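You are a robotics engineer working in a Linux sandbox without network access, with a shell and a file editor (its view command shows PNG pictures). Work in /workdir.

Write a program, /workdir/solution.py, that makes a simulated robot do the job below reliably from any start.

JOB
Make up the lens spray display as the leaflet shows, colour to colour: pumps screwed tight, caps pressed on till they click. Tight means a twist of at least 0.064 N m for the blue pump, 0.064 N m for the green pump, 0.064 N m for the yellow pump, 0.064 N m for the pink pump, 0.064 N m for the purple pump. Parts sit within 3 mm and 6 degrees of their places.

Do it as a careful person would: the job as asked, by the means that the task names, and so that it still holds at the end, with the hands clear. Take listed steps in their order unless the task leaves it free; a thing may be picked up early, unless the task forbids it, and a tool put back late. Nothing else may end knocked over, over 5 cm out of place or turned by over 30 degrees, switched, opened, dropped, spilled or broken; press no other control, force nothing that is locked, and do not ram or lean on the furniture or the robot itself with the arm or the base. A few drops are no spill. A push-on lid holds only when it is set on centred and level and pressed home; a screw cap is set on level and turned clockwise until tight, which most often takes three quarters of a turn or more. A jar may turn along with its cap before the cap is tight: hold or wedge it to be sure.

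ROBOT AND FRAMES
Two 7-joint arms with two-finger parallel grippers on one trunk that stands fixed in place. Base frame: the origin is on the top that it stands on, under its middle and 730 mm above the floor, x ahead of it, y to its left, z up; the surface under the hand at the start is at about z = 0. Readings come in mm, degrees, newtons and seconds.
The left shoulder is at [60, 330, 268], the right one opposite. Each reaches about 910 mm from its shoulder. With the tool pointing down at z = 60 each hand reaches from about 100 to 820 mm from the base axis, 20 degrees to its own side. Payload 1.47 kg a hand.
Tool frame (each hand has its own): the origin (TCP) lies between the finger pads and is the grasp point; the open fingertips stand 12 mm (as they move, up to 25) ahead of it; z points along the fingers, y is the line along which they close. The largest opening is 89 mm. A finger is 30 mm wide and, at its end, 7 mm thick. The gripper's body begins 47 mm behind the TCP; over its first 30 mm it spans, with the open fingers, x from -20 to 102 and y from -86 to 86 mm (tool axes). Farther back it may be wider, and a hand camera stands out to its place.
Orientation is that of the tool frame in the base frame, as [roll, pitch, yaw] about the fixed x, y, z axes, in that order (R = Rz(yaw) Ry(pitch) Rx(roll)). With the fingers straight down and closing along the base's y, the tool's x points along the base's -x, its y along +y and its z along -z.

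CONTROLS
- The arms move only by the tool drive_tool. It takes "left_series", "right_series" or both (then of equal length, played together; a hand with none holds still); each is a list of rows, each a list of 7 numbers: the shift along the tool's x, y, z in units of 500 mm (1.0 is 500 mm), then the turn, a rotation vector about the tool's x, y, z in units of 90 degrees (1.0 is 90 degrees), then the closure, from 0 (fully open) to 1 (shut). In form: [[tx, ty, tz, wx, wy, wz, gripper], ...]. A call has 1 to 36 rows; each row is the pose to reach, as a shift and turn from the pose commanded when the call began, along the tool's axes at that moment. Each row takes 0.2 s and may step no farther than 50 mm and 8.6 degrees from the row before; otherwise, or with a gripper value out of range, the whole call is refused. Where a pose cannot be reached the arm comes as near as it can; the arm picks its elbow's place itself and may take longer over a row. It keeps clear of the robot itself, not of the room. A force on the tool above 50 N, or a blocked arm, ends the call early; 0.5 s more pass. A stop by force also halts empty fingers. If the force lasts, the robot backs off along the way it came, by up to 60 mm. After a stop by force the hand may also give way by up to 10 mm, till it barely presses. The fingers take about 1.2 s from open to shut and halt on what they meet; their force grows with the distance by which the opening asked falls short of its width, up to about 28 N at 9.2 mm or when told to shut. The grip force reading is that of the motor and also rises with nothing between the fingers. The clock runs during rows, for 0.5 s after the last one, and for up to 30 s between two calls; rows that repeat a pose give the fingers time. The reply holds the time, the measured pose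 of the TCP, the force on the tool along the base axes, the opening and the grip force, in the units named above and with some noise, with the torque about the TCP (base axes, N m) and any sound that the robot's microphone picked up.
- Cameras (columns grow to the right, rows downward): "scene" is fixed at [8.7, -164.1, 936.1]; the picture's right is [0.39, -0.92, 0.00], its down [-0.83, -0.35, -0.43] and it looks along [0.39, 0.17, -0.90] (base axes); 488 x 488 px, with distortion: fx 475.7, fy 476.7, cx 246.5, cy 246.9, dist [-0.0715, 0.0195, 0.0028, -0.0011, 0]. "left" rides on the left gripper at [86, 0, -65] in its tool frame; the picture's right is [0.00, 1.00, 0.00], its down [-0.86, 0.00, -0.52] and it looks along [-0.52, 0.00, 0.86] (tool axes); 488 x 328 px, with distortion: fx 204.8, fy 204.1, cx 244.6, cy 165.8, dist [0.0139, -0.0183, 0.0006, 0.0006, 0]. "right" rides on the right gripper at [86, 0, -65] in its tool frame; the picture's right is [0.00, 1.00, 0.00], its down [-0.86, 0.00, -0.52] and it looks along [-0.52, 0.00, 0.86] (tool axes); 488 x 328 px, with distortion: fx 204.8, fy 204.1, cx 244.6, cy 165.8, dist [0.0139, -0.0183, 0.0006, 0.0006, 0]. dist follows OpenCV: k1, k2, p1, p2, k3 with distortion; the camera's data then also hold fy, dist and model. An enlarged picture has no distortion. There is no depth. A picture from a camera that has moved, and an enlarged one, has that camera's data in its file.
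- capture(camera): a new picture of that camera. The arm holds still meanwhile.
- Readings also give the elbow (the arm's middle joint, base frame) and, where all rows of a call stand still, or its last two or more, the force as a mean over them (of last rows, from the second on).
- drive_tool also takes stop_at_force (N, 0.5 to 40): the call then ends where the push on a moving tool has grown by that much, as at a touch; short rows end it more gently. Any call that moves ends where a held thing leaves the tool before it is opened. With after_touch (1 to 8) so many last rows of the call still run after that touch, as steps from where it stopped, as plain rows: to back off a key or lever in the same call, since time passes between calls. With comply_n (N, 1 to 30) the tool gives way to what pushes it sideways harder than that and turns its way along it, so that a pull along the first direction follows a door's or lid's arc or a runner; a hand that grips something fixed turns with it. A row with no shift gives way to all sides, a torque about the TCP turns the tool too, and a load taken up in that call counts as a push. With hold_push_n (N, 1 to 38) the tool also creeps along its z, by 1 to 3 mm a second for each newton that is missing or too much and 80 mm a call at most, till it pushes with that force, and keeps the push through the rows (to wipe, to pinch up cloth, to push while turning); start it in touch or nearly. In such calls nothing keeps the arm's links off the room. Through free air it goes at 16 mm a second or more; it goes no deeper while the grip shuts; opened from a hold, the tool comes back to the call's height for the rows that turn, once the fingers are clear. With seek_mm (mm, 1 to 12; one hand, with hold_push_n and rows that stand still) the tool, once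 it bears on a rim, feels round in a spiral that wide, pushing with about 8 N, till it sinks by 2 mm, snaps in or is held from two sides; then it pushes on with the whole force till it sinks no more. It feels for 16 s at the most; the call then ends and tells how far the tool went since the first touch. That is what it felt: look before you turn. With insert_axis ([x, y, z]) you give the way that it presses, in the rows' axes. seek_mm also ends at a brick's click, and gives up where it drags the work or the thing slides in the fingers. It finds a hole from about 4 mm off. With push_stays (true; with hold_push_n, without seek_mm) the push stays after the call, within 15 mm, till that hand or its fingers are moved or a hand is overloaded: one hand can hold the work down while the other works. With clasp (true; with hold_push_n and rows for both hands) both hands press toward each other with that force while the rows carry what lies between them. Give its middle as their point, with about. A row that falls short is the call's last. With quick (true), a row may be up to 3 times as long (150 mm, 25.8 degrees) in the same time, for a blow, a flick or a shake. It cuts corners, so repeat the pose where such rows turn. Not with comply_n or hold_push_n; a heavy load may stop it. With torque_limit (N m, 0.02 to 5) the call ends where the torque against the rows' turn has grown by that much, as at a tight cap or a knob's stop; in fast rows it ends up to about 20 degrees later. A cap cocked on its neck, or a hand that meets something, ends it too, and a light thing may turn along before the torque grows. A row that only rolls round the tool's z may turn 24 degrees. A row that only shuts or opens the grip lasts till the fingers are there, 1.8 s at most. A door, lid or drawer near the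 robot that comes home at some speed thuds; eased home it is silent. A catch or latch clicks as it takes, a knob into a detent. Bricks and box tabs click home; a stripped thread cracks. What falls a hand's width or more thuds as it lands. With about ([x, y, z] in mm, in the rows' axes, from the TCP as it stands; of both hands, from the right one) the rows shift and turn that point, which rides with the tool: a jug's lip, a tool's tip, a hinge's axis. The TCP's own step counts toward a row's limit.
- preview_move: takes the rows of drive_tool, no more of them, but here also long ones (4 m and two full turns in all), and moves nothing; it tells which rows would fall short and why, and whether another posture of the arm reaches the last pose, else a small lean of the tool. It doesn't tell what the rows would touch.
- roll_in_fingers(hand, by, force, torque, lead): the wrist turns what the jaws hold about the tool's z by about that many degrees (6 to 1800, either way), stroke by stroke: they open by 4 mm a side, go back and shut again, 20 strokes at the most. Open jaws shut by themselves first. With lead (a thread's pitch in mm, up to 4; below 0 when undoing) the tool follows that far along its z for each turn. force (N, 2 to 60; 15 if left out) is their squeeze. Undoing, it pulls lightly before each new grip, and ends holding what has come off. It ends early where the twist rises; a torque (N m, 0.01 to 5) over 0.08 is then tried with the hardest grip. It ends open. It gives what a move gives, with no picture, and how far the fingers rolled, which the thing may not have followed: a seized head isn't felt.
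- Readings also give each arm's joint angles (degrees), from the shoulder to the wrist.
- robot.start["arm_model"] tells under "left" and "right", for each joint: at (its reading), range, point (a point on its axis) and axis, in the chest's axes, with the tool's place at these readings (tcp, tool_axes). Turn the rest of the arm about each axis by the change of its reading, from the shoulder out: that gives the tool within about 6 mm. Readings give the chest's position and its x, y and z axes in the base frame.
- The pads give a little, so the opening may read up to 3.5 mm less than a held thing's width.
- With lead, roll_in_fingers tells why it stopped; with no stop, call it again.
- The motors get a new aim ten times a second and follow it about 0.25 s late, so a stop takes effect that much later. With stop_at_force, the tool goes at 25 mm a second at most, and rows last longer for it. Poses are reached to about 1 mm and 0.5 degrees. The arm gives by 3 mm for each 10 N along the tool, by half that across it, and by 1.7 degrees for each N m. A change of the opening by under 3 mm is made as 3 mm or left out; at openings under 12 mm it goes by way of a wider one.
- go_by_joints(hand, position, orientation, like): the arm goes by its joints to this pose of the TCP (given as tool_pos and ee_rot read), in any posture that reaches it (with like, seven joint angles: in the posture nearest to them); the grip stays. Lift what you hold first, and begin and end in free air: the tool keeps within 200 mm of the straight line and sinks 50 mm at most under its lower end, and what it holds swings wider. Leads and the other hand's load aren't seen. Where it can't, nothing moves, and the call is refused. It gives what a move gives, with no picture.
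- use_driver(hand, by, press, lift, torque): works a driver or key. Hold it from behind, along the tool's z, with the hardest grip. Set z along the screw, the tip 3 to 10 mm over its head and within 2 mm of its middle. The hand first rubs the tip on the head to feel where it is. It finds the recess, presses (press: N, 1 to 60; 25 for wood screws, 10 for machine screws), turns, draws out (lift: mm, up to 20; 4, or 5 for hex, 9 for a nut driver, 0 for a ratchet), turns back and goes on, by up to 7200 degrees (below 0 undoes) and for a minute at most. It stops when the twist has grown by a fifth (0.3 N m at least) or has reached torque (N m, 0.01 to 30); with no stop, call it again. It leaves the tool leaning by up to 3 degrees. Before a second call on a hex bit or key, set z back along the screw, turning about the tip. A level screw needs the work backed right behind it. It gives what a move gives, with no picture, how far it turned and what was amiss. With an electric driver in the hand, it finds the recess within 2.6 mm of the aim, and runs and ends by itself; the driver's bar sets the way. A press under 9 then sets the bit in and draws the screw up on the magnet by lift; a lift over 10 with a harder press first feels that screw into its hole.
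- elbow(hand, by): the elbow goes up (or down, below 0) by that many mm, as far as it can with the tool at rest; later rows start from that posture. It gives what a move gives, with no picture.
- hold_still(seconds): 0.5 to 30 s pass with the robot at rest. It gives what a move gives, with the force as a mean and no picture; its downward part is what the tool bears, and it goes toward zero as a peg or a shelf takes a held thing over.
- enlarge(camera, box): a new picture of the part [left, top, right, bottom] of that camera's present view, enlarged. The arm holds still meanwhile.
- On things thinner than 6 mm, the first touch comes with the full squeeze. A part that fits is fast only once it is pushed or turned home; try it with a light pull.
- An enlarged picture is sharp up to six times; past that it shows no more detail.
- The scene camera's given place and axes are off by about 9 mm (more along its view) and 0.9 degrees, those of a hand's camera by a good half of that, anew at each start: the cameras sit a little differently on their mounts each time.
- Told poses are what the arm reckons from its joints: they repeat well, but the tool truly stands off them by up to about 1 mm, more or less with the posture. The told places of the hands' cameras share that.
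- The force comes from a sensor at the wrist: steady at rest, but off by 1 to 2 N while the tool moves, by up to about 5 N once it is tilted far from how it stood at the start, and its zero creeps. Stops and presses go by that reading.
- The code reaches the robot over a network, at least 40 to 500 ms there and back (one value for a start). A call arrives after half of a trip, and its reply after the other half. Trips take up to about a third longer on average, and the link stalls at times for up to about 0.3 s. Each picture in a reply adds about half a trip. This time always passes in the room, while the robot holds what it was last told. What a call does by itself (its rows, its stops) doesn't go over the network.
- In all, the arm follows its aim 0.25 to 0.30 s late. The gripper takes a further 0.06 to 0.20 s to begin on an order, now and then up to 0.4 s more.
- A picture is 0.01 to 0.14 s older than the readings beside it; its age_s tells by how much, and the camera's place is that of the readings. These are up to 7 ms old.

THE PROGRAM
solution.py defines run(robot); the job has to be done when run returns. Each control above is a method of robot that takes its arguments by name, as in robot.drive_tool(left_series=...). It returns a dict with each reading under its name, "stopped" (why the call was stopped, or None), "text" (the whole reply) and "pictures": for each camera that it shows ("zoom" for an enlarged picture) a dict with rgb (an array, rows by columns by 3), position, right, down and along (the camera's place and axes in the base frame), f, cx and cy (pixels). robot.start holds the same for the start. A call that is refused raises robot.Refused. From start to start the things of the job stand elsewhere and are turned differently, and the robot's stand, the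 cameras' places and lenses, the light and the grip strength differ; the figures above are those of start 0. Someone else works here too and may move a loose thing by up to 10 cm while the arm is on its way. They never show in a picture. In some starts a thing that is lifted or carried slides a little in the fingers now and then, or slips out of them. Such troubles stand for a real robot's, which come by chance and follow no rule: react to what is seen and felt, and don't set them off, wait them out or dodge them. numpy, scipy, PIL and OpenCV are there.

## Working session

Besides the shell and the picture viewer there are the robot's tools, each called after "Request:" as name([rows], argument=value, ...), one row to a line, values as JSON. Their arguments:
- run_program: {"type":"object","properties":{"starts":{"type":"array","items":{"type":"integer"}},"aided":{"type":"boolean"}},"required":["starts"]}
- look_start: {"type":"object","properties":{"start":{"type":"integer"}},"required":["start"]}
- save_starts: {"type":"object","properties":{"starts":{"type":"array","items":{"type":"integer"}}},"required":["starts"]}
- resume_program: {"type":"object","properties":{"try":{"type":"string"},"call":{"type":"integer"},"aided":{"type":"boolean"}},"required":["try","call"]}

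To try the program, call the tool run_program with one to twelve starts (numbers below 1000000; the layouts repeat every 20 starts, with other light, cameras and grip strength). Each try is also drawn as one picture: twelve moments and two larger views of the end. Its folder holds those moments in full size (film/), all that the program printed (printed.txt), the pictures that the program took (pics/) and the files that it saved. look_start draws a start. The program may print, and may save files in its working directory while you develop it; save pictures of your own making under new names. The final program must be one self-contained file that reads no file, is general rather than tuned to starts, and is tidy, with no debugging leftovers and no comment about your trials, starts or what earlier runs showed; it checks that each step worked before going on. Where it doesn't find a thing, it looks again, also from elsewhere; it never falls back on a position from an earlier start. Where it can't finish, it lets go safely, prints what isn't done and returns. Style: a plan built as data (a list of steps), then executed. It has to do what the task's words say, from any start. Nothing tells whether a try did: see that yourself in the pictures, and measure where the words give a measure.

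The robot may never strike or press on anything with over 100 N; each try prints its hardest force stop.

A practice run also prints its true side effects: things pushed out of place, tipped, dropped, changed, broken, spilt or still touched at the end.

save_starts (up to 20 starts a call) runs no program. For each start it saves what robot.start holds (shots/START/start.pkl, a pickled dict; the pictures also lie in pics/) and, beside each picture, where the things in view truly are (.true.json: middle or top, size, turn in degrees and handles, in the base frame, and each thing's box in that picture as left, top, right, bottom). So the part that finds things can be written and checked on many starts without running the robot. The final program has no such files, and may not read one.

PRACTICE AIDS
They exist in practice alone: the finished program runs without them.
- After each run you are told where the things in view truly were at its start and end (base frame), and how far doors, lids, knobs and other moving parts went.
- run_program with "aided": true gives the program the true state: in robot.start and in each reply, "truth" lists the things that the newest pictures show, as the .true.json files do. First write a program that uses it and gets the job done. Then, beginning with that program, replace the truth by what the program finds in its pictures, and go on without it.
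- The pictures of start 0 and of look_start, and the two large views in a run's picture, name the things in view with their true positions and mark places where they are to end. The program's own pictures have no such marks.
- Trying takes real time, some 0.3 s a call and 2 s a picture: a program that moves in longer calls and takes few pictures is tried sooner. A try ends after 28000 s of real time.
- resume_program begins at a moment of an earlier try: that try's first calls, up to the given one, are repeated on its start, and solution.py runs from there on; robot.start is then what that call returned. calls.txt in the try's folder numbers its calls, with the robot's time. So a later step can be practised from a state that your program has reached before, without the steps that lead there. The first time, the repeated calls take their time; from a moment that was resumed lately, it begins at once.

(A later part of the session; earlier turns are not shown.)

```bash
cd /workdir; cat src/e_finding.py src/f_bench.py
```

```text
# ---------------------------------------------------------------- finding things

ON_TABLE = (20, 20, 0, 0, 0, 20)


@dataclass
class Stance:
    """A way in which a part can rest: its pose over a spot of the table, the height at which its colour shows,
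    and the turns that differ."""
    rest: np.ndarray
    height: float
    yaws: range


STANCES = {
    "bottle": [Stance(shift(), 66, range(0, 90, 15)), Stance(shift(-36, 0, 14) @ turn(y=90), 20, range(0, 360, 10))],
    "pump": [Stance(shift(-8, 0, COLLAR_RADIUS) @ turn(y=90), 12, range(0, 360, 10)),
             Stance(shift(z=HOLDER_HEIGHT), HOLDER_HEIGHT + 8, range(1)),
             Stance(shift(-8, 0, 15.1) @ turn(y=104.6), 13, range(0, 360, 10))],
    "cap": [Stance(shift(), 14, range(1)), Stance(shift(-12, 0, 10) @ turn(y=90), 12, range(0, 180, 15))],
}


def around(pose, far, step, yaws=(0,)):
    """Level poses on a grid round a pose."""
    span = np.arange(-far, far + step / 2, step)
    return np.array([pose @ shift(x, y) for x, y in product(span, span)])[:, None] @ [turn(z=yaw) for yaw in yaws]


def match(views, edges, guesses, play=ON_TABLE, solids=(), give=3.0):
    """Fits the outline, beginning at the best of the guesses; gives how well it then fits, and its pose."""
    guesses = np.reshape(guesses, (-1, 4, 4))
    rough = [view for view in views if view.wide] or views
    scores = likeness(rough, edges, guesses, solids, give)
    if scores.max() < 0.06:
        return 0.0, guesses[0]
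    pose = fit(views, edges, guesses[scores.argmax()], play, (2 * give, give, 2, 1.5), solids)
    return likeness(views, edges, pose[None], solids)[0], pose


def best(matches):
    return max(matches, key=lambda found: found[0], default=(0.0, None))


def calibrate(views, block):
    """Finds how the cameras sit on the hands, from how they see the block and the open fingers.

    Takes a guess at the block's pose and gives a better one."""
    edges, seen = outline("block"), []
    for view in views:
        score, pose = match([view], edges, around(block, 20, 5, (-3, 0, 3)), (20, 20, 10, 1.5, 1.5, 20))
        if score > 0.5:
            seen.append((view, *sightings(view, edges, pose, 2)))
    hands = list(dict.fromkeys(view.hand for view in views))
    if any(sum(view.hand is hand for view, *_ in seen) < 2 for hand in hands):
        raise Trouble("the block is not seen well enough")
    play = np.r_[50, 50, 0.2, 0, 0, 50, np.tile((6, 6, 6, 0.6, 0.6, 0.6), len(hands))]
    done = np.zeros(len(play))
    for view in views:
        view.mask(fingers=False)
    for reach in (0, 0, 6, 4, 2, 1.5):
        fingers = [(view, *sightings(view, finger_edges(view.width), view.tool, reach)) for view in views if reach]
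        rows = []
        for k, (view, points, planes, spread) in enumerate(seen + fingers):
            on_block = k < len(seen)
            gaps, by_thing, by_camera = misfit(view, block if on_block else view.tool, points, planes)
            slopes = np.hstack([by_thing * on_block] + [by_camera * (hand is view.hand) for hand in hands])
            rows.append((gaps, slopes, np.hypot(spread, 3 if on_block else reach / 8)))
        change = settle(*map(np.concatenate, zip(*rows)), play, done)
        done, block = done + change, block @ twist(change[:6])
        for hand, step in zip(hands, change[6:].reshape(-1, 6)):
            hand.mount = hand.mount @ twist(step)
    for view in views:
        view.mask()
    return block


def find_block(views, block, solids=()):
    plan = plan_view(views, "wood", BLOCK_HEIGHT - 8)
    return best(match(views, block.edges, around(spot, 10, 5, (0, 180)), solids=solids, give=4)
                for spot in spots(plan, 260, 80, 4))


def find_holder(views):
    plan = plan_view(views, "wood", HOLDER_HEIGHT)
    return best(match(views, outline("holder"), around(spot, 8, 4), give=4) for spot in spots(plan, 270, 44, 3))


def find_card(views):
    """The card in its stand, by the stand's wood or by the card's dark band."""
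    guesses = spots(plan_view(views, "wood", 4), 220, 40, 10) + spots(plan_view(views, "navy", 136), 200, 24, 2)
    return best(match(views, outline("card"), around(spot @ shift(z=3), 24, 8, (-4, 0, 4)), (20, 20, 0, 2, 0, 20), give=4)
                for spot in guesses)


def find_leaflets(views):
    """The leaflets that lean at the back of the table."""
    guesses = around(shift(550, 0), 0, 1, (-94, -90, -86)).reshape(1, -1, 4, 4)
    guesses = (np.array([shift(x, y) for x in range(-120, 130, 10) for y in range(-300, 760, 12)])[:, None] @ guesses)
    guesses = guesses.reshape(-1, 4, 4)
    scores = likeness([view for view in views if view.wide], outline("leaflet"), guesses, give=7)
    found = []
    for _ in range(2):
        score, pose = best(match(views, outline("leaflet"), guesses[k], give=8) for k in np.argsort(-scores)[:6])
        if score > 0.4:
            found.append(pose)
        scores[abs(guesses[:, 1, 3] - pose[1, 3]) < 400] = -1
    return found


def find_clutter(views, known, leaflets):
    """Solids over the wooden racks that are no part of this job. A rack by a leaflet holds tall things."""
    plan = np.minimum(plan_view(views, "wood", 8), plan_view(views, "wood", 24)) > 0.5
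    x, y = np.meshgrid(TABLE_X, TABLE_Y)
    points = np.stack([x, y, np.full(x.shape, 10)], -1)
    plan &= (x > 120) & (y > -380)
    for pose, half, _ in known:
        plan &= (abs(apply(inverse(pose), points)) > half + 22).any(-1)
    plan = cv2.morphologyEx(plan.astype(np.uint8), cv2.MORPH_CLOSE, np.ones((13, 3)))
    racks = [((TABLE_X[c] - 6, TABLE_Y[r] - 6), (TABLE_X[c + w - 1] + 6, TABLE_Y[r + h - 1] + 6))
             for c, r, w, h, area in cv2.connectedComponentsWithStats(plan)[2][1:] if area > 100 and h > 20]
    solids = []
    for (left, near), (right, far) in racks:
        far += 300 * (far > TABLE_Y[-5])
        tall = any(abs(pose[0, 3] - right) < 45 for pose in leaflets)
        solids.append(box(shift(), (left, near, 0), (right, far, HOLDER_HEIGHT if tall else 32)))
        if tall:
            solids.append(box(shift(), (left, near + 20, 0), (right + 20, far, 175)))
    if len(racks) > 1:
        solids.append(box(shift(), (*np.min([low for low, _ in racks], 0), 0), (*np.max([high for _, high in racks], 0), 15)))
    return solids


def find_part(views, part, solids, others=(), stances=None, near=None):
    """The best match for a part, away from the other things of its colour, and within reach of near if given."""
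    rough = [view for view in views if view.wide] or views
    found = []
    for stance in stances or STANCES[part.kind]:
        if best(found)[0] > 0.6:
            break
        edges = part.edges.moved(stance.rest)
        for spot in spots(plan_view(rough, part.colour, stance.height, solids), 22, 22, 6):
            if near is not None and norm(spot[:2, 3] - near[:2, 3]) > 160:
                continue
            score, pose = match(views, edges, around(spot, 3, 3, stance.yaws), ON_TABLE, solids, 2.5)
            if not any(inside(other.solids(), apply(pose, (0, 0, stance.height)), 4) for other in others):
                found.append((score, pose @ stance.rest))
            if best(found)[0] > 0.6:
                break
    score, pose = best(found)
    if part.kind == "cap" and score:
        mouths = likeness(views, CAP_MOUTH, np.array([pose, pose @ CAP_FLIPPED]), solids)
        if mouths[1] > mouths[0] + 0.25 * (lean(pose) < 45):
            pose = pose @ CAP_FLIPPED
    return score, pose


def match_in_place(views, thing, solids):
    """Fits a thing that has moved little, and only over the table. A lying pump may have tipped onto its head."""
    ground = flat(*thing.pose[:2, 3], heading(thing.pose[:, 2]))
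    rests = [inverse(ground) @ thing.pose]
    if thing.kind == "pump" and lean(thing.pose) > 45 and thing.pose[2, 3] < 20:
        rests = [shift(8) @ stance.rest for stance in STANCES["pump"] if lean(stance.rest) > 45]
    spin = 0 if thing.kind in ("pump", "cap") and abs(thing.pose[2, 2]) > 0.7 else 5
    found = []
    for k, rest in enumerate(rests):
        score, pose = match(views, thing.edges.moved(rest), around(ground, 6, 2), (5, 5, 0, 0, 0, spin), solids, 2)
        found.append((score - 0.02 * k, pose @ rest))
    return best(found)


def seen_from_the_side(grasp):
    """Whether the hand's camera sees a pump in this grasp from far enough aside to tell how it stands."""
    eye = apply(grasp, CAMERA_PLACE) - (0, 0, COLLAR_HEIGHT / 2)
    return norm(eye[:2]) > 0.62 * norm(eye)


def match_in_hand(views, part, tool, grasp, solids):
    """The grasp as it is now. Between the pads a part can slide and tip; that is believed only if it shows clearly."""
    pivot = grasp.copy()
    pivot[:3, 3] = 0, 0, apply(grasp, (0, 0, 18))[2]
    edges, held = outline(part.kind, part.colour, pale="any").moved(inverse(pivot)), tool @ inverse(grasp) @ pivot

    def moves(shifts, turns):
        places = np.array([held @ shift(x, 0, z) for x, z in product(shifts, shifts)])
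        return (places[:, None] @ [turn(y=angle) for angle in turns]).reshape(-1, 4, 4)

    same = likeness(views, edges, moves(np.arange(-1, 1.1, 0.5), (-1.5, 0, 1.5)), solids, 0.6).max()
    if same > 0.7 or (part.kind == "pump" and not seen_from_the_side(grasp)):
        return grasp
    guesses = moves(np.arange(-9, 9.1, 1.2), range(-21, 22, 3))
    poses = np.array([fit(views, edges, guesses[k], (3, 0.3, 3, 0.4, 6, 0.4), (1.5, 1, 0.7), solids)
                      for k in np.argsort(-likeness(views, edges, guesses, give=0.8))[:5]])
    scores = likeness(views, edges, poses, solids, 0.6)
    slid = scores.max() > max(0.5, same + 0.1)
    return pivot @ inverse(poses[scores.argmax()]) @ tool if slid else grasp


def inside(solids, point, margin=0.0):
    return any((abs(apply(inverse(pose), point)) < half + margin).all() for pose, half, _ in solids)


# ---------------------------------------------------------------- the bench

HOVER = 100.0
SURE, LIKELY, UNLIKELY = 0.45, 0.33, 0.15

# The arms keep over these till the table has been looked at, and over the last on every way through the air.
UNSEEN = [box(shift(), (x, -600, 0), (900, 900, z)) for x, z in ((100, 170), (520, 215), (590, 275))]
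LOOSE_THINGS = box(shift(), (100, -450, 0), (700, 450, 85))


def lookout(x, y, z, yaw, tilt):
    """The tool's pose that puts its camera at a place."""
    return shift(x, y, z) @ aim(yaw, tilt) @ shift(*-CAMERA_PLACE)


PARKING = {"left": lookout(330, 400, 400, -90, 10), "right": lookout(330, -400, 400, 90, 10)}
LOOKOUTS = {"left": [(480, 130, 420, -15, 22), (330, 60, 370, -70, 22), (190, 130, 370, 25, 22)],
            "right": [(190, -130, 370, -25, 22), (330, -90, 370, 70, 22), (480, -170, 420, 15, 22)]}


class Bench:
    """The two hands, and what is known of the things on the table."""

    def __init__(self, robot):
        self.link = Link(robot)
        self.hands = [Hand(self.link, name) for name in HANDS]
        self.block, self.holder, self.card = Thing("block"), Thing("holder"), Thing("card")
        self.stand = Thing("stand", base=self.card, lost=False)
        self.parts = {(kind, colour): Thing(kind, colour) for kind in ("bottle", "pump", "cap") for colour in COLOURS}
        self.things = [self.block, self.holder, self.card, self.stand, *self.parts.values()]
        self.fixtures = MAST + UNSEEN
        self.surveyed = False
        self.holder_home = None     # where the holder stood before it was slid aside
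        self.done = set()           # the parts that are fitted for good, and the other steps that are over
        self.missing = set()        # the things that the last search did not find
        self.tours = 0
        self.rng = np.random.default_rng(0)
        for hand in self.hands:
            space = Space(hand.arm, self.fixtures, NO_ARM, FULL_OPENING)
            hand.parking = space.postures([PARKING[hand.name]], hand.joints)[0]

    def solids(self, *without):
        """All that is in the way, but for the things named and those in the hands."""
        without += tuple(hand.load for hand in self.hands)
        return self.fixtures + [solid for thing in self.things if thing not in without for solid in thing.solids()]

    def move(self, thing, pose):
        """Notes a thing's new pose, and moves along what is fixed to it."""
        for rider in self.riders(thing):
            rider.pose = pose @ inverse(thing.pose) @ rider.pose
        thing.pose, thing.lost = pose, False

    def riders(self, thing):
        return [rider for rider in self.things if rider.base is thing]

    def put_on_block(self, part):
        part.base = self.block
        self.block.filled = tuple(rider.colour for rider in self.riders(self.block) if rider.kind == "bottle")

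    def take_off_block(self, part):
        part.base, part.lost = None, True
        self.block.filled = tuple(rider.colour for rider in self.riders(self.block) if rider.kind == "bottle")
        self.done.discard(part)

    def other(self, hand):
        return self.hands[hand is self.hands[0]]

    # ---- ways through the air

    def space(self, hand, width, *without):
        """The room of a hand while the other is parked."""
        other = self.other(hand)
        return Space(hand.arm, self.solids(*without), other.spheres(other.parking), width)

    def go(self, hand, postures):
        """Takes the arm, with its load, to the first of the postures that it can get to."""
        other, load, upright = self.other(hand), None, None
        if hand.load:
            load = hand.load.spheres()
            load[:, :3] = apply(inverse(hand.grasp), load[:, :3])
            if hand.load.kind in ("bottle", "card") and lean(hand.load_pose) < 15:
                upright = hand.grasp[2, :3]
        space = Space(hand.arm, self.solids() + [LOOSE_THINGS], other.spheres(other.joints), hand.width, load)
        for posture in postures[:3]:
            route = space.route(hand.joints, posture, self.rng, upright)
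            if route is not None:
                for joints in route[1:]:
                    expect_free(hand.swing(joints))
                return
        raise Trouble(f"the {hand.name} arm finds no way there")

    def is_parked(self, hand):
        return abs(hand.joints - hand.parking).max() < 10

    def park(self, hand):
        if not self.is_parked(hand):
            self.go(hand, [hand.parking])

    def travel(self, hand, postures):
        self.park(self.other(hand))
        self.go(hand, postures)

    def nearer_first(self, *poses):
        """The hands, the one on the side of the poses first; the one at work is a little ahead."""
        y = np.mean([pose[1, 3] for pose in poses])
        return sorted(self.hands, key=lambda hand: 60 * self.is_parked(hand) - hand.arm.side * y)

    # ---- looking

    def look(self, hand, *close_ups):
        """A picture from the hand, and an enlarged one round each set of points."""
        wide = self.view(hand, self.link.call("capture", camera=hand.name)["pictures"][hand.name])
        return [wide] + [self.enlarge(hand, wide.box_round(points)) for points in close_ups]

    def enlarge(self, hand, part):
        return self.view(hand, self.link.call("enlarge", camera=hand.name, box=part)["pictures"]["zoom"])

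    def view(self, hand, picture):
        other = self.other(hand)
        return View(picture, hand, other.spheres(other.joints))

    def tour(self):
        """Takes each hand round its lookouts, placed a little otherwise each time, and gives the views from each."""
        spread = np.array([30, 30, 15, 15, 4]) * (self.tours > 0)
        self.tours += 1
        for hand in self.hands:
            if hand.load:
                continue
            if hand.width < FULL_OPENING - 3:
                hand.grip(FULL_OPENING)
            space = self.space(hand, FULL_OPENING)
            for place in (*LOOKOUTS[hand.name], None):
                if place is None:
                    self.park(hand)
                else:
                    postures = space.postures([lookout(*place + spread * self.rng.uniform(-1, 1, 5))], hand.joints)
                    if not len(postures):
                        continue
                    (self.travel if self.surveyed else self.go)(hand, postures)
                yield self.look(hand) + [self.enlarge(hand, part) for part in ([0, 0, 298, 200], [190, 0, 488, 200])]

    def find(self, thing, views):
        """The best match for a thing anywhere in the views; it counts for less if they show little of it."""
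        if thing.kind == "block":
            score, pose = find_block(views, thing, self.hiders(thing, *self.riders(thing)))
        elif thing.kind == "holder":
            score, pose = find_holder(views)
        elif thing.kind == "card":
            score, pose = find_card(views)
        else:
            others = [part for part in self.parts.values() if part.colour == thing.colour and not part.lost]
            score, pose = find_part(views, thing, self.hiders(thing), [part for part in others if part is not thing])
        if score:
            score *= min(1, 3 * max(view.sees(apply(pose, thing.edges.point)).mean() for view in views))
        return score, pose

    def hiders(self, *without):
        """All that can stand in a line of sight, but for the things named."""
        held = [hand for hand in self.hands if hand.load and hand.load not in without]
        return self.solids(*without) + [solid for hand in held for solid in hand.load.solids(hand.load_pose)]

    def refind(self, thing, views, least=LIKELY, trust=LIKELY):
        """Fits a thing anew where it was. If it fits less than least there, looks for it all over the views.
        A new pose is taken only if it fits better than trust."""
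        score, pose = match_in_place(views, thing, self.hiders(thing)) if thing.pose is not None else (0.0, None)
        if score < least:
            (score, pose), least = self.find(thing, views), max(least, trust)
        if score > trust:
            self.move(thing, pose)
        thing.lost = score < least
        return score

    def watch(self, views, *besides):
        """Follows the loose things that are near and in plain view, since someone may have moved them."""
        wide = views[0]
        for thing in self.things:
            if thing.base or thing.lost or thing in (*besides, self.stand, *(hand.load for hand in self.hands)):
                continue
            corners = apply(thing.pose, thing.corners)
            near = norm(corners - wide.pose[:3, 3]).min() < 330
            if near and wide.sees(corners, self.hiders(thing, *self.riders(thing))).mean() > 0.8:
                self.refind(thing, views, UNLIKELY, SURE)

    def search(self):
        """Goes round the lookouts till nothing is lost any more."""
        views = []
        for more in self.tour():
            views += more
            self.watch(more)
            for thing in self.things:
                if thing.lost and len(views) > 3:
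                    least = SURE if len(views) < 24 else LIKELY
                    self.refind(thing, views, least, least)
            if not any(thing.lost for thing in self.things):
                break
        self.missing = {thing for thing in self.things if thing.lost}


def expect_free(reply):
    if reply["stopped"]:
        raise Trouble(reply["stopped"])
```

```bash
cd /workdir; cat src/g_grasps.py src/h_handling.py
```

```text
# ---------------------------------------------------------------- choosing grasps

@dataclass
class Grip:
    """How a kind of thing is held: its width, the heights on its axis at which the pads may meet it, how far
    the fingers may reach past that point, the turn after which it is the same again, and the tool's most lean."""
    width: float
    heights: tuple
    depths: tuple
    period: int
    most_lean: float = 62.0


GRIPS = {"bottle": Grip(28, (58, 48), (17, 11, 7), 90), "pump": Grip(23, (8, 13), (9.2, 6, 4), 15),
         "cap": Grip(20, (16, 20), (10, 7.5, 5), 15), "card": Grip(3, (150,), (30,), 180, 12),
         "holder": Grip(44, (46,), (14,), 180, 32)}
AMPLE_GAP, LEAST_GAP = 4.0, 1.5


def grasps(thing, pose):
    """Ways to hold a thing at a pose: the tool's poses in the thing's frame, and what each has against it."""
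    grip, up = GRIPS[thing.kind], pose[2, :3]
    if abs(up[2]) < 0.7:
        rolls = (0,) if thing.kind == "bottle" else (0, -7.5, 7.5, -15, 15)
        facing = 90 * round(heading(up) / 90) if thing.kind == "bottle" else heading(up)
        turns = [(facing + half + roll, abs(roll)) for half in (0, 180) for roll in rolls]
    else:
        turns = [(angle, 0) for angle in range(0, 360, grip.period)]
    poses, costs = [], []
    for (angle, roll), tilt in product(turns, range(-180, 180, 10)):
        attitude = aim(angle, tilt)
        down = -up @ attitude[:3, :3]
        if down[2] < np.cos(np.radians(grip.most_lean)):
            continue
        for (k, height), (j, depth) in product(enumerate(grip.heights), enumerate(grip.depths)):
            aside = np.sign(down[0]) * max(0, 15 - depth / max(2 * abs(down[0]), 1e-3))
            behind = (depth - (15 - abs(aside)) * abs(down[0])) / down[2]
            poses.append(shift(z=height) @ attitude @ shift(-aside, 0, behind - fingertip(grip.width)))
            costs.append(roll + 4 * k + 6 * j + 20 * (thing.kind == "pump" and not seen_from_the_side(poses[-1])))
    return np.array(poses), np.array(costs, float)


def spins(thing, pose):
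    """The poses at which a thing looks the same as at this one."""
    return np.array([pose @ turn(z=angle) for angle in range(0, 360, GRIPS[thing.kind].period)])


def leaning(tools):
    """What the tool's lean has against each of its poses."""
    angles = np.degrees(np.arccos(np.clip(-tools[..., 2, 2], -1, 1)))
    return np.where(angles < 95, angles ** 2 / 500, np.inf)


def crowding(solids, thing, tools, least_gap):
    """What the lack of room has against each pose of the tool at a thing."""
    gaps = Space(None, solids, NO_ARM, GRIPS[thing.kind].width + 6, WRIST).hand_gap(tools)
    return np.where(gaps > least_gap, 3 * np.maximum(0, 7 - gaps) + 0.3 * np.maximum(0, 20 - gaps), np.inf)


def hiding(bench, thing, tools, points):
    """What each pose of the tool has against it if its camera would not see the point from above there."""
    cameras = shift(z=HOVER) @ tools @ bench.hands[0].mount
    _, down, depth = np.einsum("nab,na->bn", cameras[:, :3, :3], points - cameras[:, :3, 3])
    return 30 * (abs(down) > 0.72 * depth) + 10 * ~unhidden(cameras[:, :3, 3] - (0, 0, 40), points, bench.solids(thing))


def down_to(tool):
    """The way from the air to a pose: straight down, but along the fingers where the mast hangs over the table."""
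    slanted = norm(tool[:2, 3]) < 135 and tool[2, 2] < -0.6
    back = tool[:3, 2] / tool[2, 2] if slanted else np.array([0, 0, 1])
    return [shift(*back * HOVER) @ tool, tool]


def reaching(bench, hand, thing, tool, *onward):
    """The postures from which a hand can go down to a pose at a thing, and straight on from there."""
    space, path = bench.space(hand, GRIPS[thing.kind].width + 6, thing), [*down_to(tool), *onward]
    poses = [between(a, b, part) for a, b in zip(path, path[1:]) for part in np.linspace(0, 1, 9)]
    return space.postures(path, hand.joints) if space.hand_gap(poses).min() > 1 else []


def best_of_each_attitude(tools, costs):
    """The numbers of the usable poses, best first, with no more than three that are turned alike."""
    order, counts = [], Counter()
    for k in np.argsort(costs)[:np.isfinite(costs).sum()]:
        counts[attitude := tuple(tools[k, :3, :3].round(2).flat)] += 1
        if counts[attitude] <= 3:
            order.append(k)
    return order


@dataclass
class Way:
    hand: Hand
    grasp: np.ndarray
    goal: np.ndarray


def best_way(bench, thing, goals, least_gap, start=None):
    """The best hand, grasp and goal to take a thing from its place, or from start, to one of the goals."""
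    holding = [hand for hand in bench.hands if hand.load is thing and start is None]
    start = thing.pose if start is None else start
    holds, costs = (holding[0].grasp[None], np.zeros(1)) if holding else grasps(thing, start)
    costs = costs + leaning(goals @ holds[:, None]).min(1)
    holds, costs = holds[np.isfinite(costs)], costs[np.isfinite(costs)]
    if len(holds) and not holding:
        picks = start @ holds
        costs += leaning(picks) + crowding(bench.solids(thing), thing, picks, least_gap)
        costs += hiding(bench, thing, picks, start[:3, 3] + (0, 0, 5))
        for failed in thing.failed:
            costs += 25 * (norm(rotvec(inverse(failed) @ picks)) < 18)
    order = best_of_each_attitude(holds, costs)[:120]
    if not order:
        return None
    places = (goals @ holds[order, None]).reshape(-1, 4, 4)
    mouths = np.tile(goals[:, :3, 3] + (0, 0, 3 if thing.kind == "pump" else 21), (len(order), 1))
    totals = np.repeat(costs[order], len(goals)) + crowding(bench.solids(thing), thing, places, least_gap)
    totals += leaning(places) - np.repeat(leaning(places).reshape(len(order), -1).min(1), len(goals))
    totals += hiding(bench, thing, places, mouths)
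    known = {}

    def reaches(hand, tool):
        key = hand.name, *np.round(tool[:3, 3] / 60), *np.round(tool[:3, :3].ravel() * 5)
        if key not in known and len(known) < 160:
            known[key] = len(reaching(bench, hand, thing, tool)) > 0
        return known.get(key, False)

    hands = holding or bench.nearer_first(start, goals[0])
    totals = totals + 5 * np.arange(len(hands))[:, None]
    for rank, k in zip(*np.unravel_index(np.argsort(totals, axis=None)[:np.isfinite(totals).sum()], totals.shape)):
        hand, grasp = hands[rank], holds[order[k // len(goals)]]
        ends = [places[k]] if holding else [start @ grasp, places[k]]
        if all(reaches(hand, end) for end in ends) and all(len(reaching(bench, hand, thing, end)) for end in ends):
            return Way(hand, grasp, goals[k % len(goals)])
    return None


def best_opening(bench, hand, thing, tool):
    """The opening that leaves the fingers most room, both to the thing and to what stands round it."""
    width = GRIPS[thing.kind].width
    room = {width + 2 * play: min(play, bench.space(hand, width + 2 * play, thing).hand_gap([tool])[0])
            for play in (3, 4.5, 6, 8, 12)}
    return max(14.0, max(room, key=lambda opening: room[opening] + opening / 20))


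def pick_costs(solids, part, least_gap):
    """The tool's poses at which a part could be taken, best first, and what each has against it."""
    holds, costs = grasps(part, part.pose)
    picks = part.pose @ holds
    costs += leaning(picks) + np.minimum(leaning(holds), 30) + crowding(solids, part, picks, least_gap)
    order = np.argsort(costs)[:np.isfinite(costs).sum()]
    return picks[order], costs[order]


def open_spots(bench, part):
    """Spots of the open table, and the room round each; those with most come first."""
    free = np.ones((len(TABLE_Y), len(TABLE_X)), np.uint8)
    for pose, half, _ in bench.solids(part):
        corners = apply(pose, list(product(*zip(-half, half))))[:, :2] - (TABLE_X[0], TABLE_Y[0])
        cv2.fillConvexPoly(free, cv2.convexHull((corners / GRID).round().astype(np.int32)), 0)
    x, y = np.meshgrid(TABLE_X, TABLE_Y)
    room = cv2.distanceTransform(free, cv2.DIST_L2, 5) * GRID * ((x > 160) & (x < 500) & (abs(y) < 310))
    merit = np.minimum(room, 80) - np.hypot(x - 280, y) / 25
    for _ in range(5):
        k = merit.argmax()
        merit[np.hypot(x - x.flat[k], y - y.flat[k]) < 70] = -np.inf
        yield x.flat[k], y.flat[k], room.flat[k]


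def resting_places(bench, part):
    """Poses at which a part could rest on the open table."""
    for x, y, room in open_spots(bench, part):
        for stance in STANCES.get(part.kind, ())[:2]:
            lying = stance.rest[2, 2] < 0.5
            if stance.rest[2, 3] < BLOCK_HEIGHT and room > (46 if lying else 32):
                for yaw in (180, 225, 135, 270, 90)[:5 if lying else 1]:
                    yield flat(x, y, yaw) @ shift(12 * (part.kind == "pump")) @ stance.rest


def slides(bench):
    """The poses to which the holder can be slid without touching anything."""
    holder, space = bench.holder, Space(None, bench.solids(bench.holder), NO_ARM, 0)
    rim = mark(oblong(270, 44), 12, "wood").point
    moves = np.array([flat(x, y, yaw) for x, y, yaw in
                      product(range(-160, 161, 20), range(-80, 81, 8), (0, -6, 6, -14, 14))])
    travel = norm(apply_all(moves, rim) - rim).max(1)
    first_gap = space.room_gap(apply(holder.pose, rim)[None], np.zeros(len(rim)))[0]
    for part in (1, 0.5, 0.15, 0.75, 0.3):
        poses = holder.pose @ np.array([between(shift(), move, part) for move in moves])
        gaps = space.room_gap(apply_all(poses, rim), np.zeros(len(rim)))
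        clear = gaps > np.minimum(6, first_gap - 0.7 + 0.08 * part * travel)
        moves, travel = moves[clear], travel[clear]
    return holder.pose @ moves, travel


# ---------------------------------------------------------------- taking and putting down

def take(bench, way, thing, *onward):
    """Goes over a thing, looks where it is now, and shuts the fingers on it."""
    hand, planned = way.hand, thing.pose @ way.grasp
    hand.grip(best_opening(bench, hand, thing, planned))
    bench.travel(hand, reaching(bench, hand, thing, planned, *onward))
    views = bench.look(hand, apply(thing.pose, thing.corners))
    bench.refind(thing, views)
    bench.watch(views, thing)
    tool = thing.pose @ way.grasp
    if thing.lost or differ(planned, tool, 10, 10):
        raise Trouble(f"the {thing} is not where it was")
    if bench.space(hand, hand.width, thing).hand_gap([tool])[0] < 0.5:
        raise Trouble(f"there is less room round the {thing} than it seemed")
    if hand.line(*down_to(tool), stop_at_force=5)["stopped"]:
        if hand.pose[2, 3] > tool[2, 3] + 2.5:
            thing.failed += (tool,)
            raise Trouble(f"the hand met something on its way down to the {thing}")
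        hand.rise(1.5)
    error, opening = inverse(tool) @ hand.pose, hand.width
    hand.grip(0)
    if not fills(thing, hand):
        thing.failed += (tool,)
        hand.grip(opening)
        raise Trouble(f"the fingers did not shut on the {thing} as they should")
    hand.load, hand.grasp = thing, way.grasp @ shift(error[0, 3], 0, error[2, 3])


def differ(a, b, mm, degrees):
    step = inverse(a) @ b
    return norm(step[:3, 3]) > mm or norm(rotvec(step)) > degrees


def fills(thing, hand):
    """Whether the fingers stand as they do when they hold this thing."""
    width = GRIPS[thing.kind].width
    return max(1.2, width - 4) < hand.width < width + 2.5


def lift(bench, way, thing):
    take(bench, way, thing)
    for rider in bench.riders(thing):
        rider.base = None
    expect_free(way.hand.line(down_to(way.hand.pose)[0]))
    if not fills(thing, way.hand):
        raise Trouble(f"the {thing} did not come along")


def bring(bench, hand, goals):
    """Carries the load to where it hangs over the best of the goals, and gives that goal."""
    part = hand.load
    way = best_way(bench, part, goals, AMPLE_GAP) or best_way(bench, part, goals, LEAST_GAP)
    if way is None:
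        raise Trouble(f"the {part} cannot be put there as it is held")
    bench.travel(hand, reaching(bench, hand, part, way.goal @ hand.grasp))
    return way.goal


def look_at_load(bench, hand, *also):
    """Makes sure that the load is still there and notes how it has slid. The close-up holds the other points too."""
    part = hand.load
    if not fills(part, hand):
        raise Trouble(f"the {part} has left the fingers")
    views = bench.look(hand, np.vstack([apply(hand.load_pose, part.corners), *also]))
    if part is not bench.card:
        hand.grasp = match_in_hand(views[1:], part, hand.pose, hand.grasp, bench.solids())
    return views


def let_go(bench, hand, pose):
    """Opens the fingers on a load that has come to rest at a pose, and draws the hand back."""
    thing = hand.load
    hand.grip(best_opening(bench, hand, thing, hand.pose))
    bench.move(thing, pose)
    hand.load, thing.failed = None, ()
    expect_free(hand.rise(HOVER))


def put_down(bench, hand, goals):
    """Sets the load down at one of the goals, and looks how it has come to rest."""
    part, goal = hand.load, bring(bench, hand, goals)
    bench.watch(look_at_load(bench, hand))
    end = goal @ hand.grasp
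    if not hand.line(shift(z=HOVER) @ end, shift(z=15) @ end, stop_at_force=4)["stopped"]:
        hand.line(shift(z=-4) @ end, pace=2, stop_at_force=2.5)
    if hand.pose[2, 3] > end[2, 3] + 25:
        raise Trouble(f"the {part} met something before it was down")
    let_go(bench, hand, goal)
    bench.refind(part, bench.look(hand, apply(goal, part.corners)), SURE)


def unload(bench, hand):
    """Frees a hand: its load goes where it came from or to an open place, if need be just as it is held."""
    part = hand.load
    places = [part.pose] + [place for place in islice(resting_places(bench, part), 10) if bench.rng.random() < 0.6]
    goals = np.vstack([spins(part, place) for place in places])
    if best_way(bench, part, goals, LEAST_GAP) is None:
        goals = np.array([flat(x, y) @ aim(yaw) @ inverse(hand.grasp)
                          for x, y, _ in open_spots(bench, part) for yaw in range(0, 360, 90)])
        low = min(apply(goals[0], part.corners)[:, 2].min(), (goals[0] @ hand.grasp)[2, 3] - 27)
        goals = shift(z=1 - low) @ goals
    put_down(bench, hand, goals)


def lay_aside(bench, part, least_gap, onward=None):
    """Moves a part to an open place, one from which it can go on to the onward goals; tells whether it could."""
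    if not len(pick_costs(bench.solids(part), part, least_gap)[0]):
        return False
    for place in islice(resting_places(bench, part), 14):
        goals = spins(part, place)
        way = best_way(bench, part, goals, least_gap)
        if way and (onward is None or part.pose[2, 2] < -0.7 or best_way(bench, part, onward, least_gap, place)):
            lift(bench, way, part)
            put_down(bench, way.hand, goals)
            return True
    return False


def slide_holder(bench, goal):
    """Slides the pump holder over the table; tells whether a hand could."""
    holder = bench.holder
    way = best_way(bench, holder, goal[None], LEAST_GAP)
    if way is None or not len(reaching(bench, way.hand, holder, holder.pose @ way.grasp, goal @ way.grasp)):
        return False
    hand = way.hand
    take(bench, way, holder, goal @ way.grasp)
    if bench.holder_home is None:
        bench.holder_home = holder.pose
    hand.rise(2.5)
    hand.line(shift(z=2.5) @ goal @ hand.grasp, pace=5, turn_pace=1.5, stop_at_force=7)
    hand.rise(-3)
    let_go(bench, hand, flat(*hand.load_pose[:2, 3], heading(hand.load_pose[:, 0])))
    views = bench.look(hand)
    bench.refind(holder, views)
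    bench.watch(views, holder)
    return True


def make_room(bench, part, least_gap):
    """Moves the holder or a loose part that keeps the fingers from a part; tells whether it did."""
    holder = bench.holder
    picks, costs = (values[:60] for values in pick_costs(bench.solids(part, holder), part, least_gap))
    carries = any(other.pose[2, 3] > HOLDER_HEIGHT - 5 for other in bench.parts.values() if not (other.base or other.lost))
    if len(picks) and not carries and np.isinf(crowding(holder.solids(), part, picks, least_gap)).any():
        poses, travel = slides(bench)
        totals = travel / 12 + [(costs + crowding(holder.solids(pose), part, picks, least_gap)).min() for pose in poses]
        for k in np.argsort(totals)[:4]:
            if np.isfinite(totals[k]) and travel[k] and slide_holder(bench, poses[k]):
                return True
    loose = [other for other in bench.parts.values() if not (other is part or other.base or other.lost)]
    for other in sorted(loose, key=lambda other: norm(other.pose[:3, 3] - part.pose[:3, 3]))[:2]:
        if len(pick_costs(bench.solids(part, other), part, least_gap)[0]) and lay_aside(bench, other, least_gap):
            return True
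    return False


def fetch(bench, part, goals, insist):
    """Takes up a part so that it can go to one of the goals, and gives the hand. If it is hard to get at,
    that is put off, unless insist is set: then it is first laid elsewhere, or room is made."""
    for hand in bench.hands:
        if hand.load is part:
            return hand
    if part.lost:
        raise Trouble(f"the {part} is not found")
    for least_gap in (AMPLE_GAP, LEAST_GAP):
        for _ in range(3):
            if way := best_way(bench, part, goals, least_gap):
                lift(bench, way, part)
                return way.hand
            if not insist:
                raise Trouble(f"the {part} is hard to get at")
            if part is bench.card or not (lay_aside(bench, part, least_gap, goals) or make_room(bench, part, least_gap)):
                break
    raise Trouble(f"no hand can get at the {part}")


# ---------------------------------------------------------------- fitting parts to the display

@dataclass
class Seat:
    """How high over its pocket's floor a kind of part is let go, and how far it has gone in by then.

    A stout part that meets a rim feels round for the opening. A slender one would tip in the fingers;
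    it is raised and tried again a little to one side, along the tool's x or y."""
    height: float
    depth: float
    feels: bool = True
    asides: tuple = ((0, 0),) * 3


SEATS = {"bottle": Seat(0, 20),
         "pump": Seat(BOTTLE_HEIGHT, TUBE_LENGTH, False, ((0, 0), (4, 0), (-4, 0), (0, 0))),
         "cap": Seat(SHOULDER + COLLAR_HEIGHT, PUMP_HEIGHT - COLLAR_HEIGHT),
         "card": Seat(0, 20, False, ((0, 0), (0, 0.9), (0, -0.9), (2, 0), (-2, 0), (0, 1.8), (0, -1.8)))}


def seat_of(part):
    """Where a part is let go, in the block's frame."""
    return POCKETS.get(part.colour, SLOT) @ shift(z=SEATS[part.kind].height)


def sight_block(bench, hand, views):
    """The block's pose as the hand that took the views has to take it, the arm's own small errors included.
    Where they show it poorly, the other hand looks too."""
    block = bench.block
    if match_in_place(views, block, bench.hiders(block))[0] < SURE:
        bench.refind(block, views + bench.look(bench.other(hand), apply(block.pose, block.corners)), 0.25)
    else:
        bench.refind(block, views)
    if block.lost:
        raise Trouble("the block is not where it was")
    return fit(views, block.edges, block.pose, (2, 2, 0.7, 0.15, 0.15, 1), (2.5, 1.5, 1), bench.hiders(block))


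def hang_over_seat(bench, hand):
    """Carries the load over its seat, wherever the block is by now; gives its goal in the block's frame."""
    for _ in range(3):
        before = bench.block.pose
        goal = inverse(before) @ bring(bench, hand, spins(hand.load, before @ seat_of(hand.load)))
        views = bench.look(hand)
        sight_block(bench, hand, views)
        bench.watch(views, bench.block)
        if not differ(before, bench.block.pose, 10, 5):
            return goal
    raise Trouble("the block does not stay in its place")


def insert(bench, hand):
    """Lowers the load into its seat till it bears; gives its pose there and what was heard."""
    part, seat = hand.load, SEATS[hand.load.kind]
    goal = hang_over_seat(bench, hand)
    for along_x, along_y in seat.asides:
        over = shift(z=seat.depth + 10) @ bench.block.pose @ goal
        above = shift(z=max(0, hand.pose[2, 3] - (over @ hand.grasp)[2, 3])) @ over
        if hand.line(above @ hand.grasp, over @ hand.grasp, stop_at_force=4)["stopped"]:
            hand.rise(10)
        views = look_at_load(bench, hand, apply(shift(z=-25) @ over, part.corners))
        pose = sight_block(bench, hand, views) @ goal
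        end = pose @ hand.grasp
        end[:3, 3] += apply(turn(z=heading(end[:, 1]) - 90), (along_x, along_y, 0))
        heard = hand.line(shift(z=seat.depth + 5) @ end, shift(z=-7) @ end, pace=2.5, stop_at_force=3)["text"]
        if seat.feels and hand.pose[2, 3] > end[2, 3] + 7:
            heard += hand.drive([hand.pose] * 3, hold_push_n=5, seek_mm=3, insert_axis=(-hand.pose[2, :3]).tolist())["text"]
            heard += hand.line(shift(z=end[2, 3] - 7 - hand.pose[2, 3]) @ hand.pose, pace=2.5, stop_at_force=3)["text"]
        if not fills(part, hand):
            raise Trouble(f"the {part} has left the fingers")
        if hand.pose[2, 3] < end[2, 3] + 9:
            return bench.block.pose @ goal, heard
        hand.line(shift(z=end[2, 3] + seat.depth + 12 - hand.pose[2, 3]) @ hand.pose, pace=10)
    raise Trouble(f"the {part} does not go into its place")


def offset_from(bench, views, block_pose, part):
    """How well a part on the block is seen at its pose, and how much higher than that it stands."""
    pose = block_pose @ inverse(bench.block.pose) @ part.pose
    guesses = [pose @ shift(z=z) for z in np.arange(-3, 13, 1.5)]
    score, found = match(views, outline(part.kind, part.colour, pale="any"), guesses, (0.6, 0.6, 3, 1, 1, 1),
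                         bench.hiders(part), 1.2)
    return score, (inverse(pose) @ found)[2, 3]


def check_seated(bench, views, block_pose, part):
    """Makes sure that a part sits on the block where it should."""
    score, height = offset_from(bench, views, block_pose, part)
    if score < UNLIKELY or abs(height) > 6:
        bench.take_off_block(part)
        raise Trouble(f"the {part} does not sit in its place")


def confirm(bench, hand, part):
    """Looks whether a part that was let go sits where it should."""
    bench.put_on_block(part)
    views = bench.look(hand, apply(part.pose, part.corners))
    check_seated(bench, views, sight_block(bench, hand, views), part)
```

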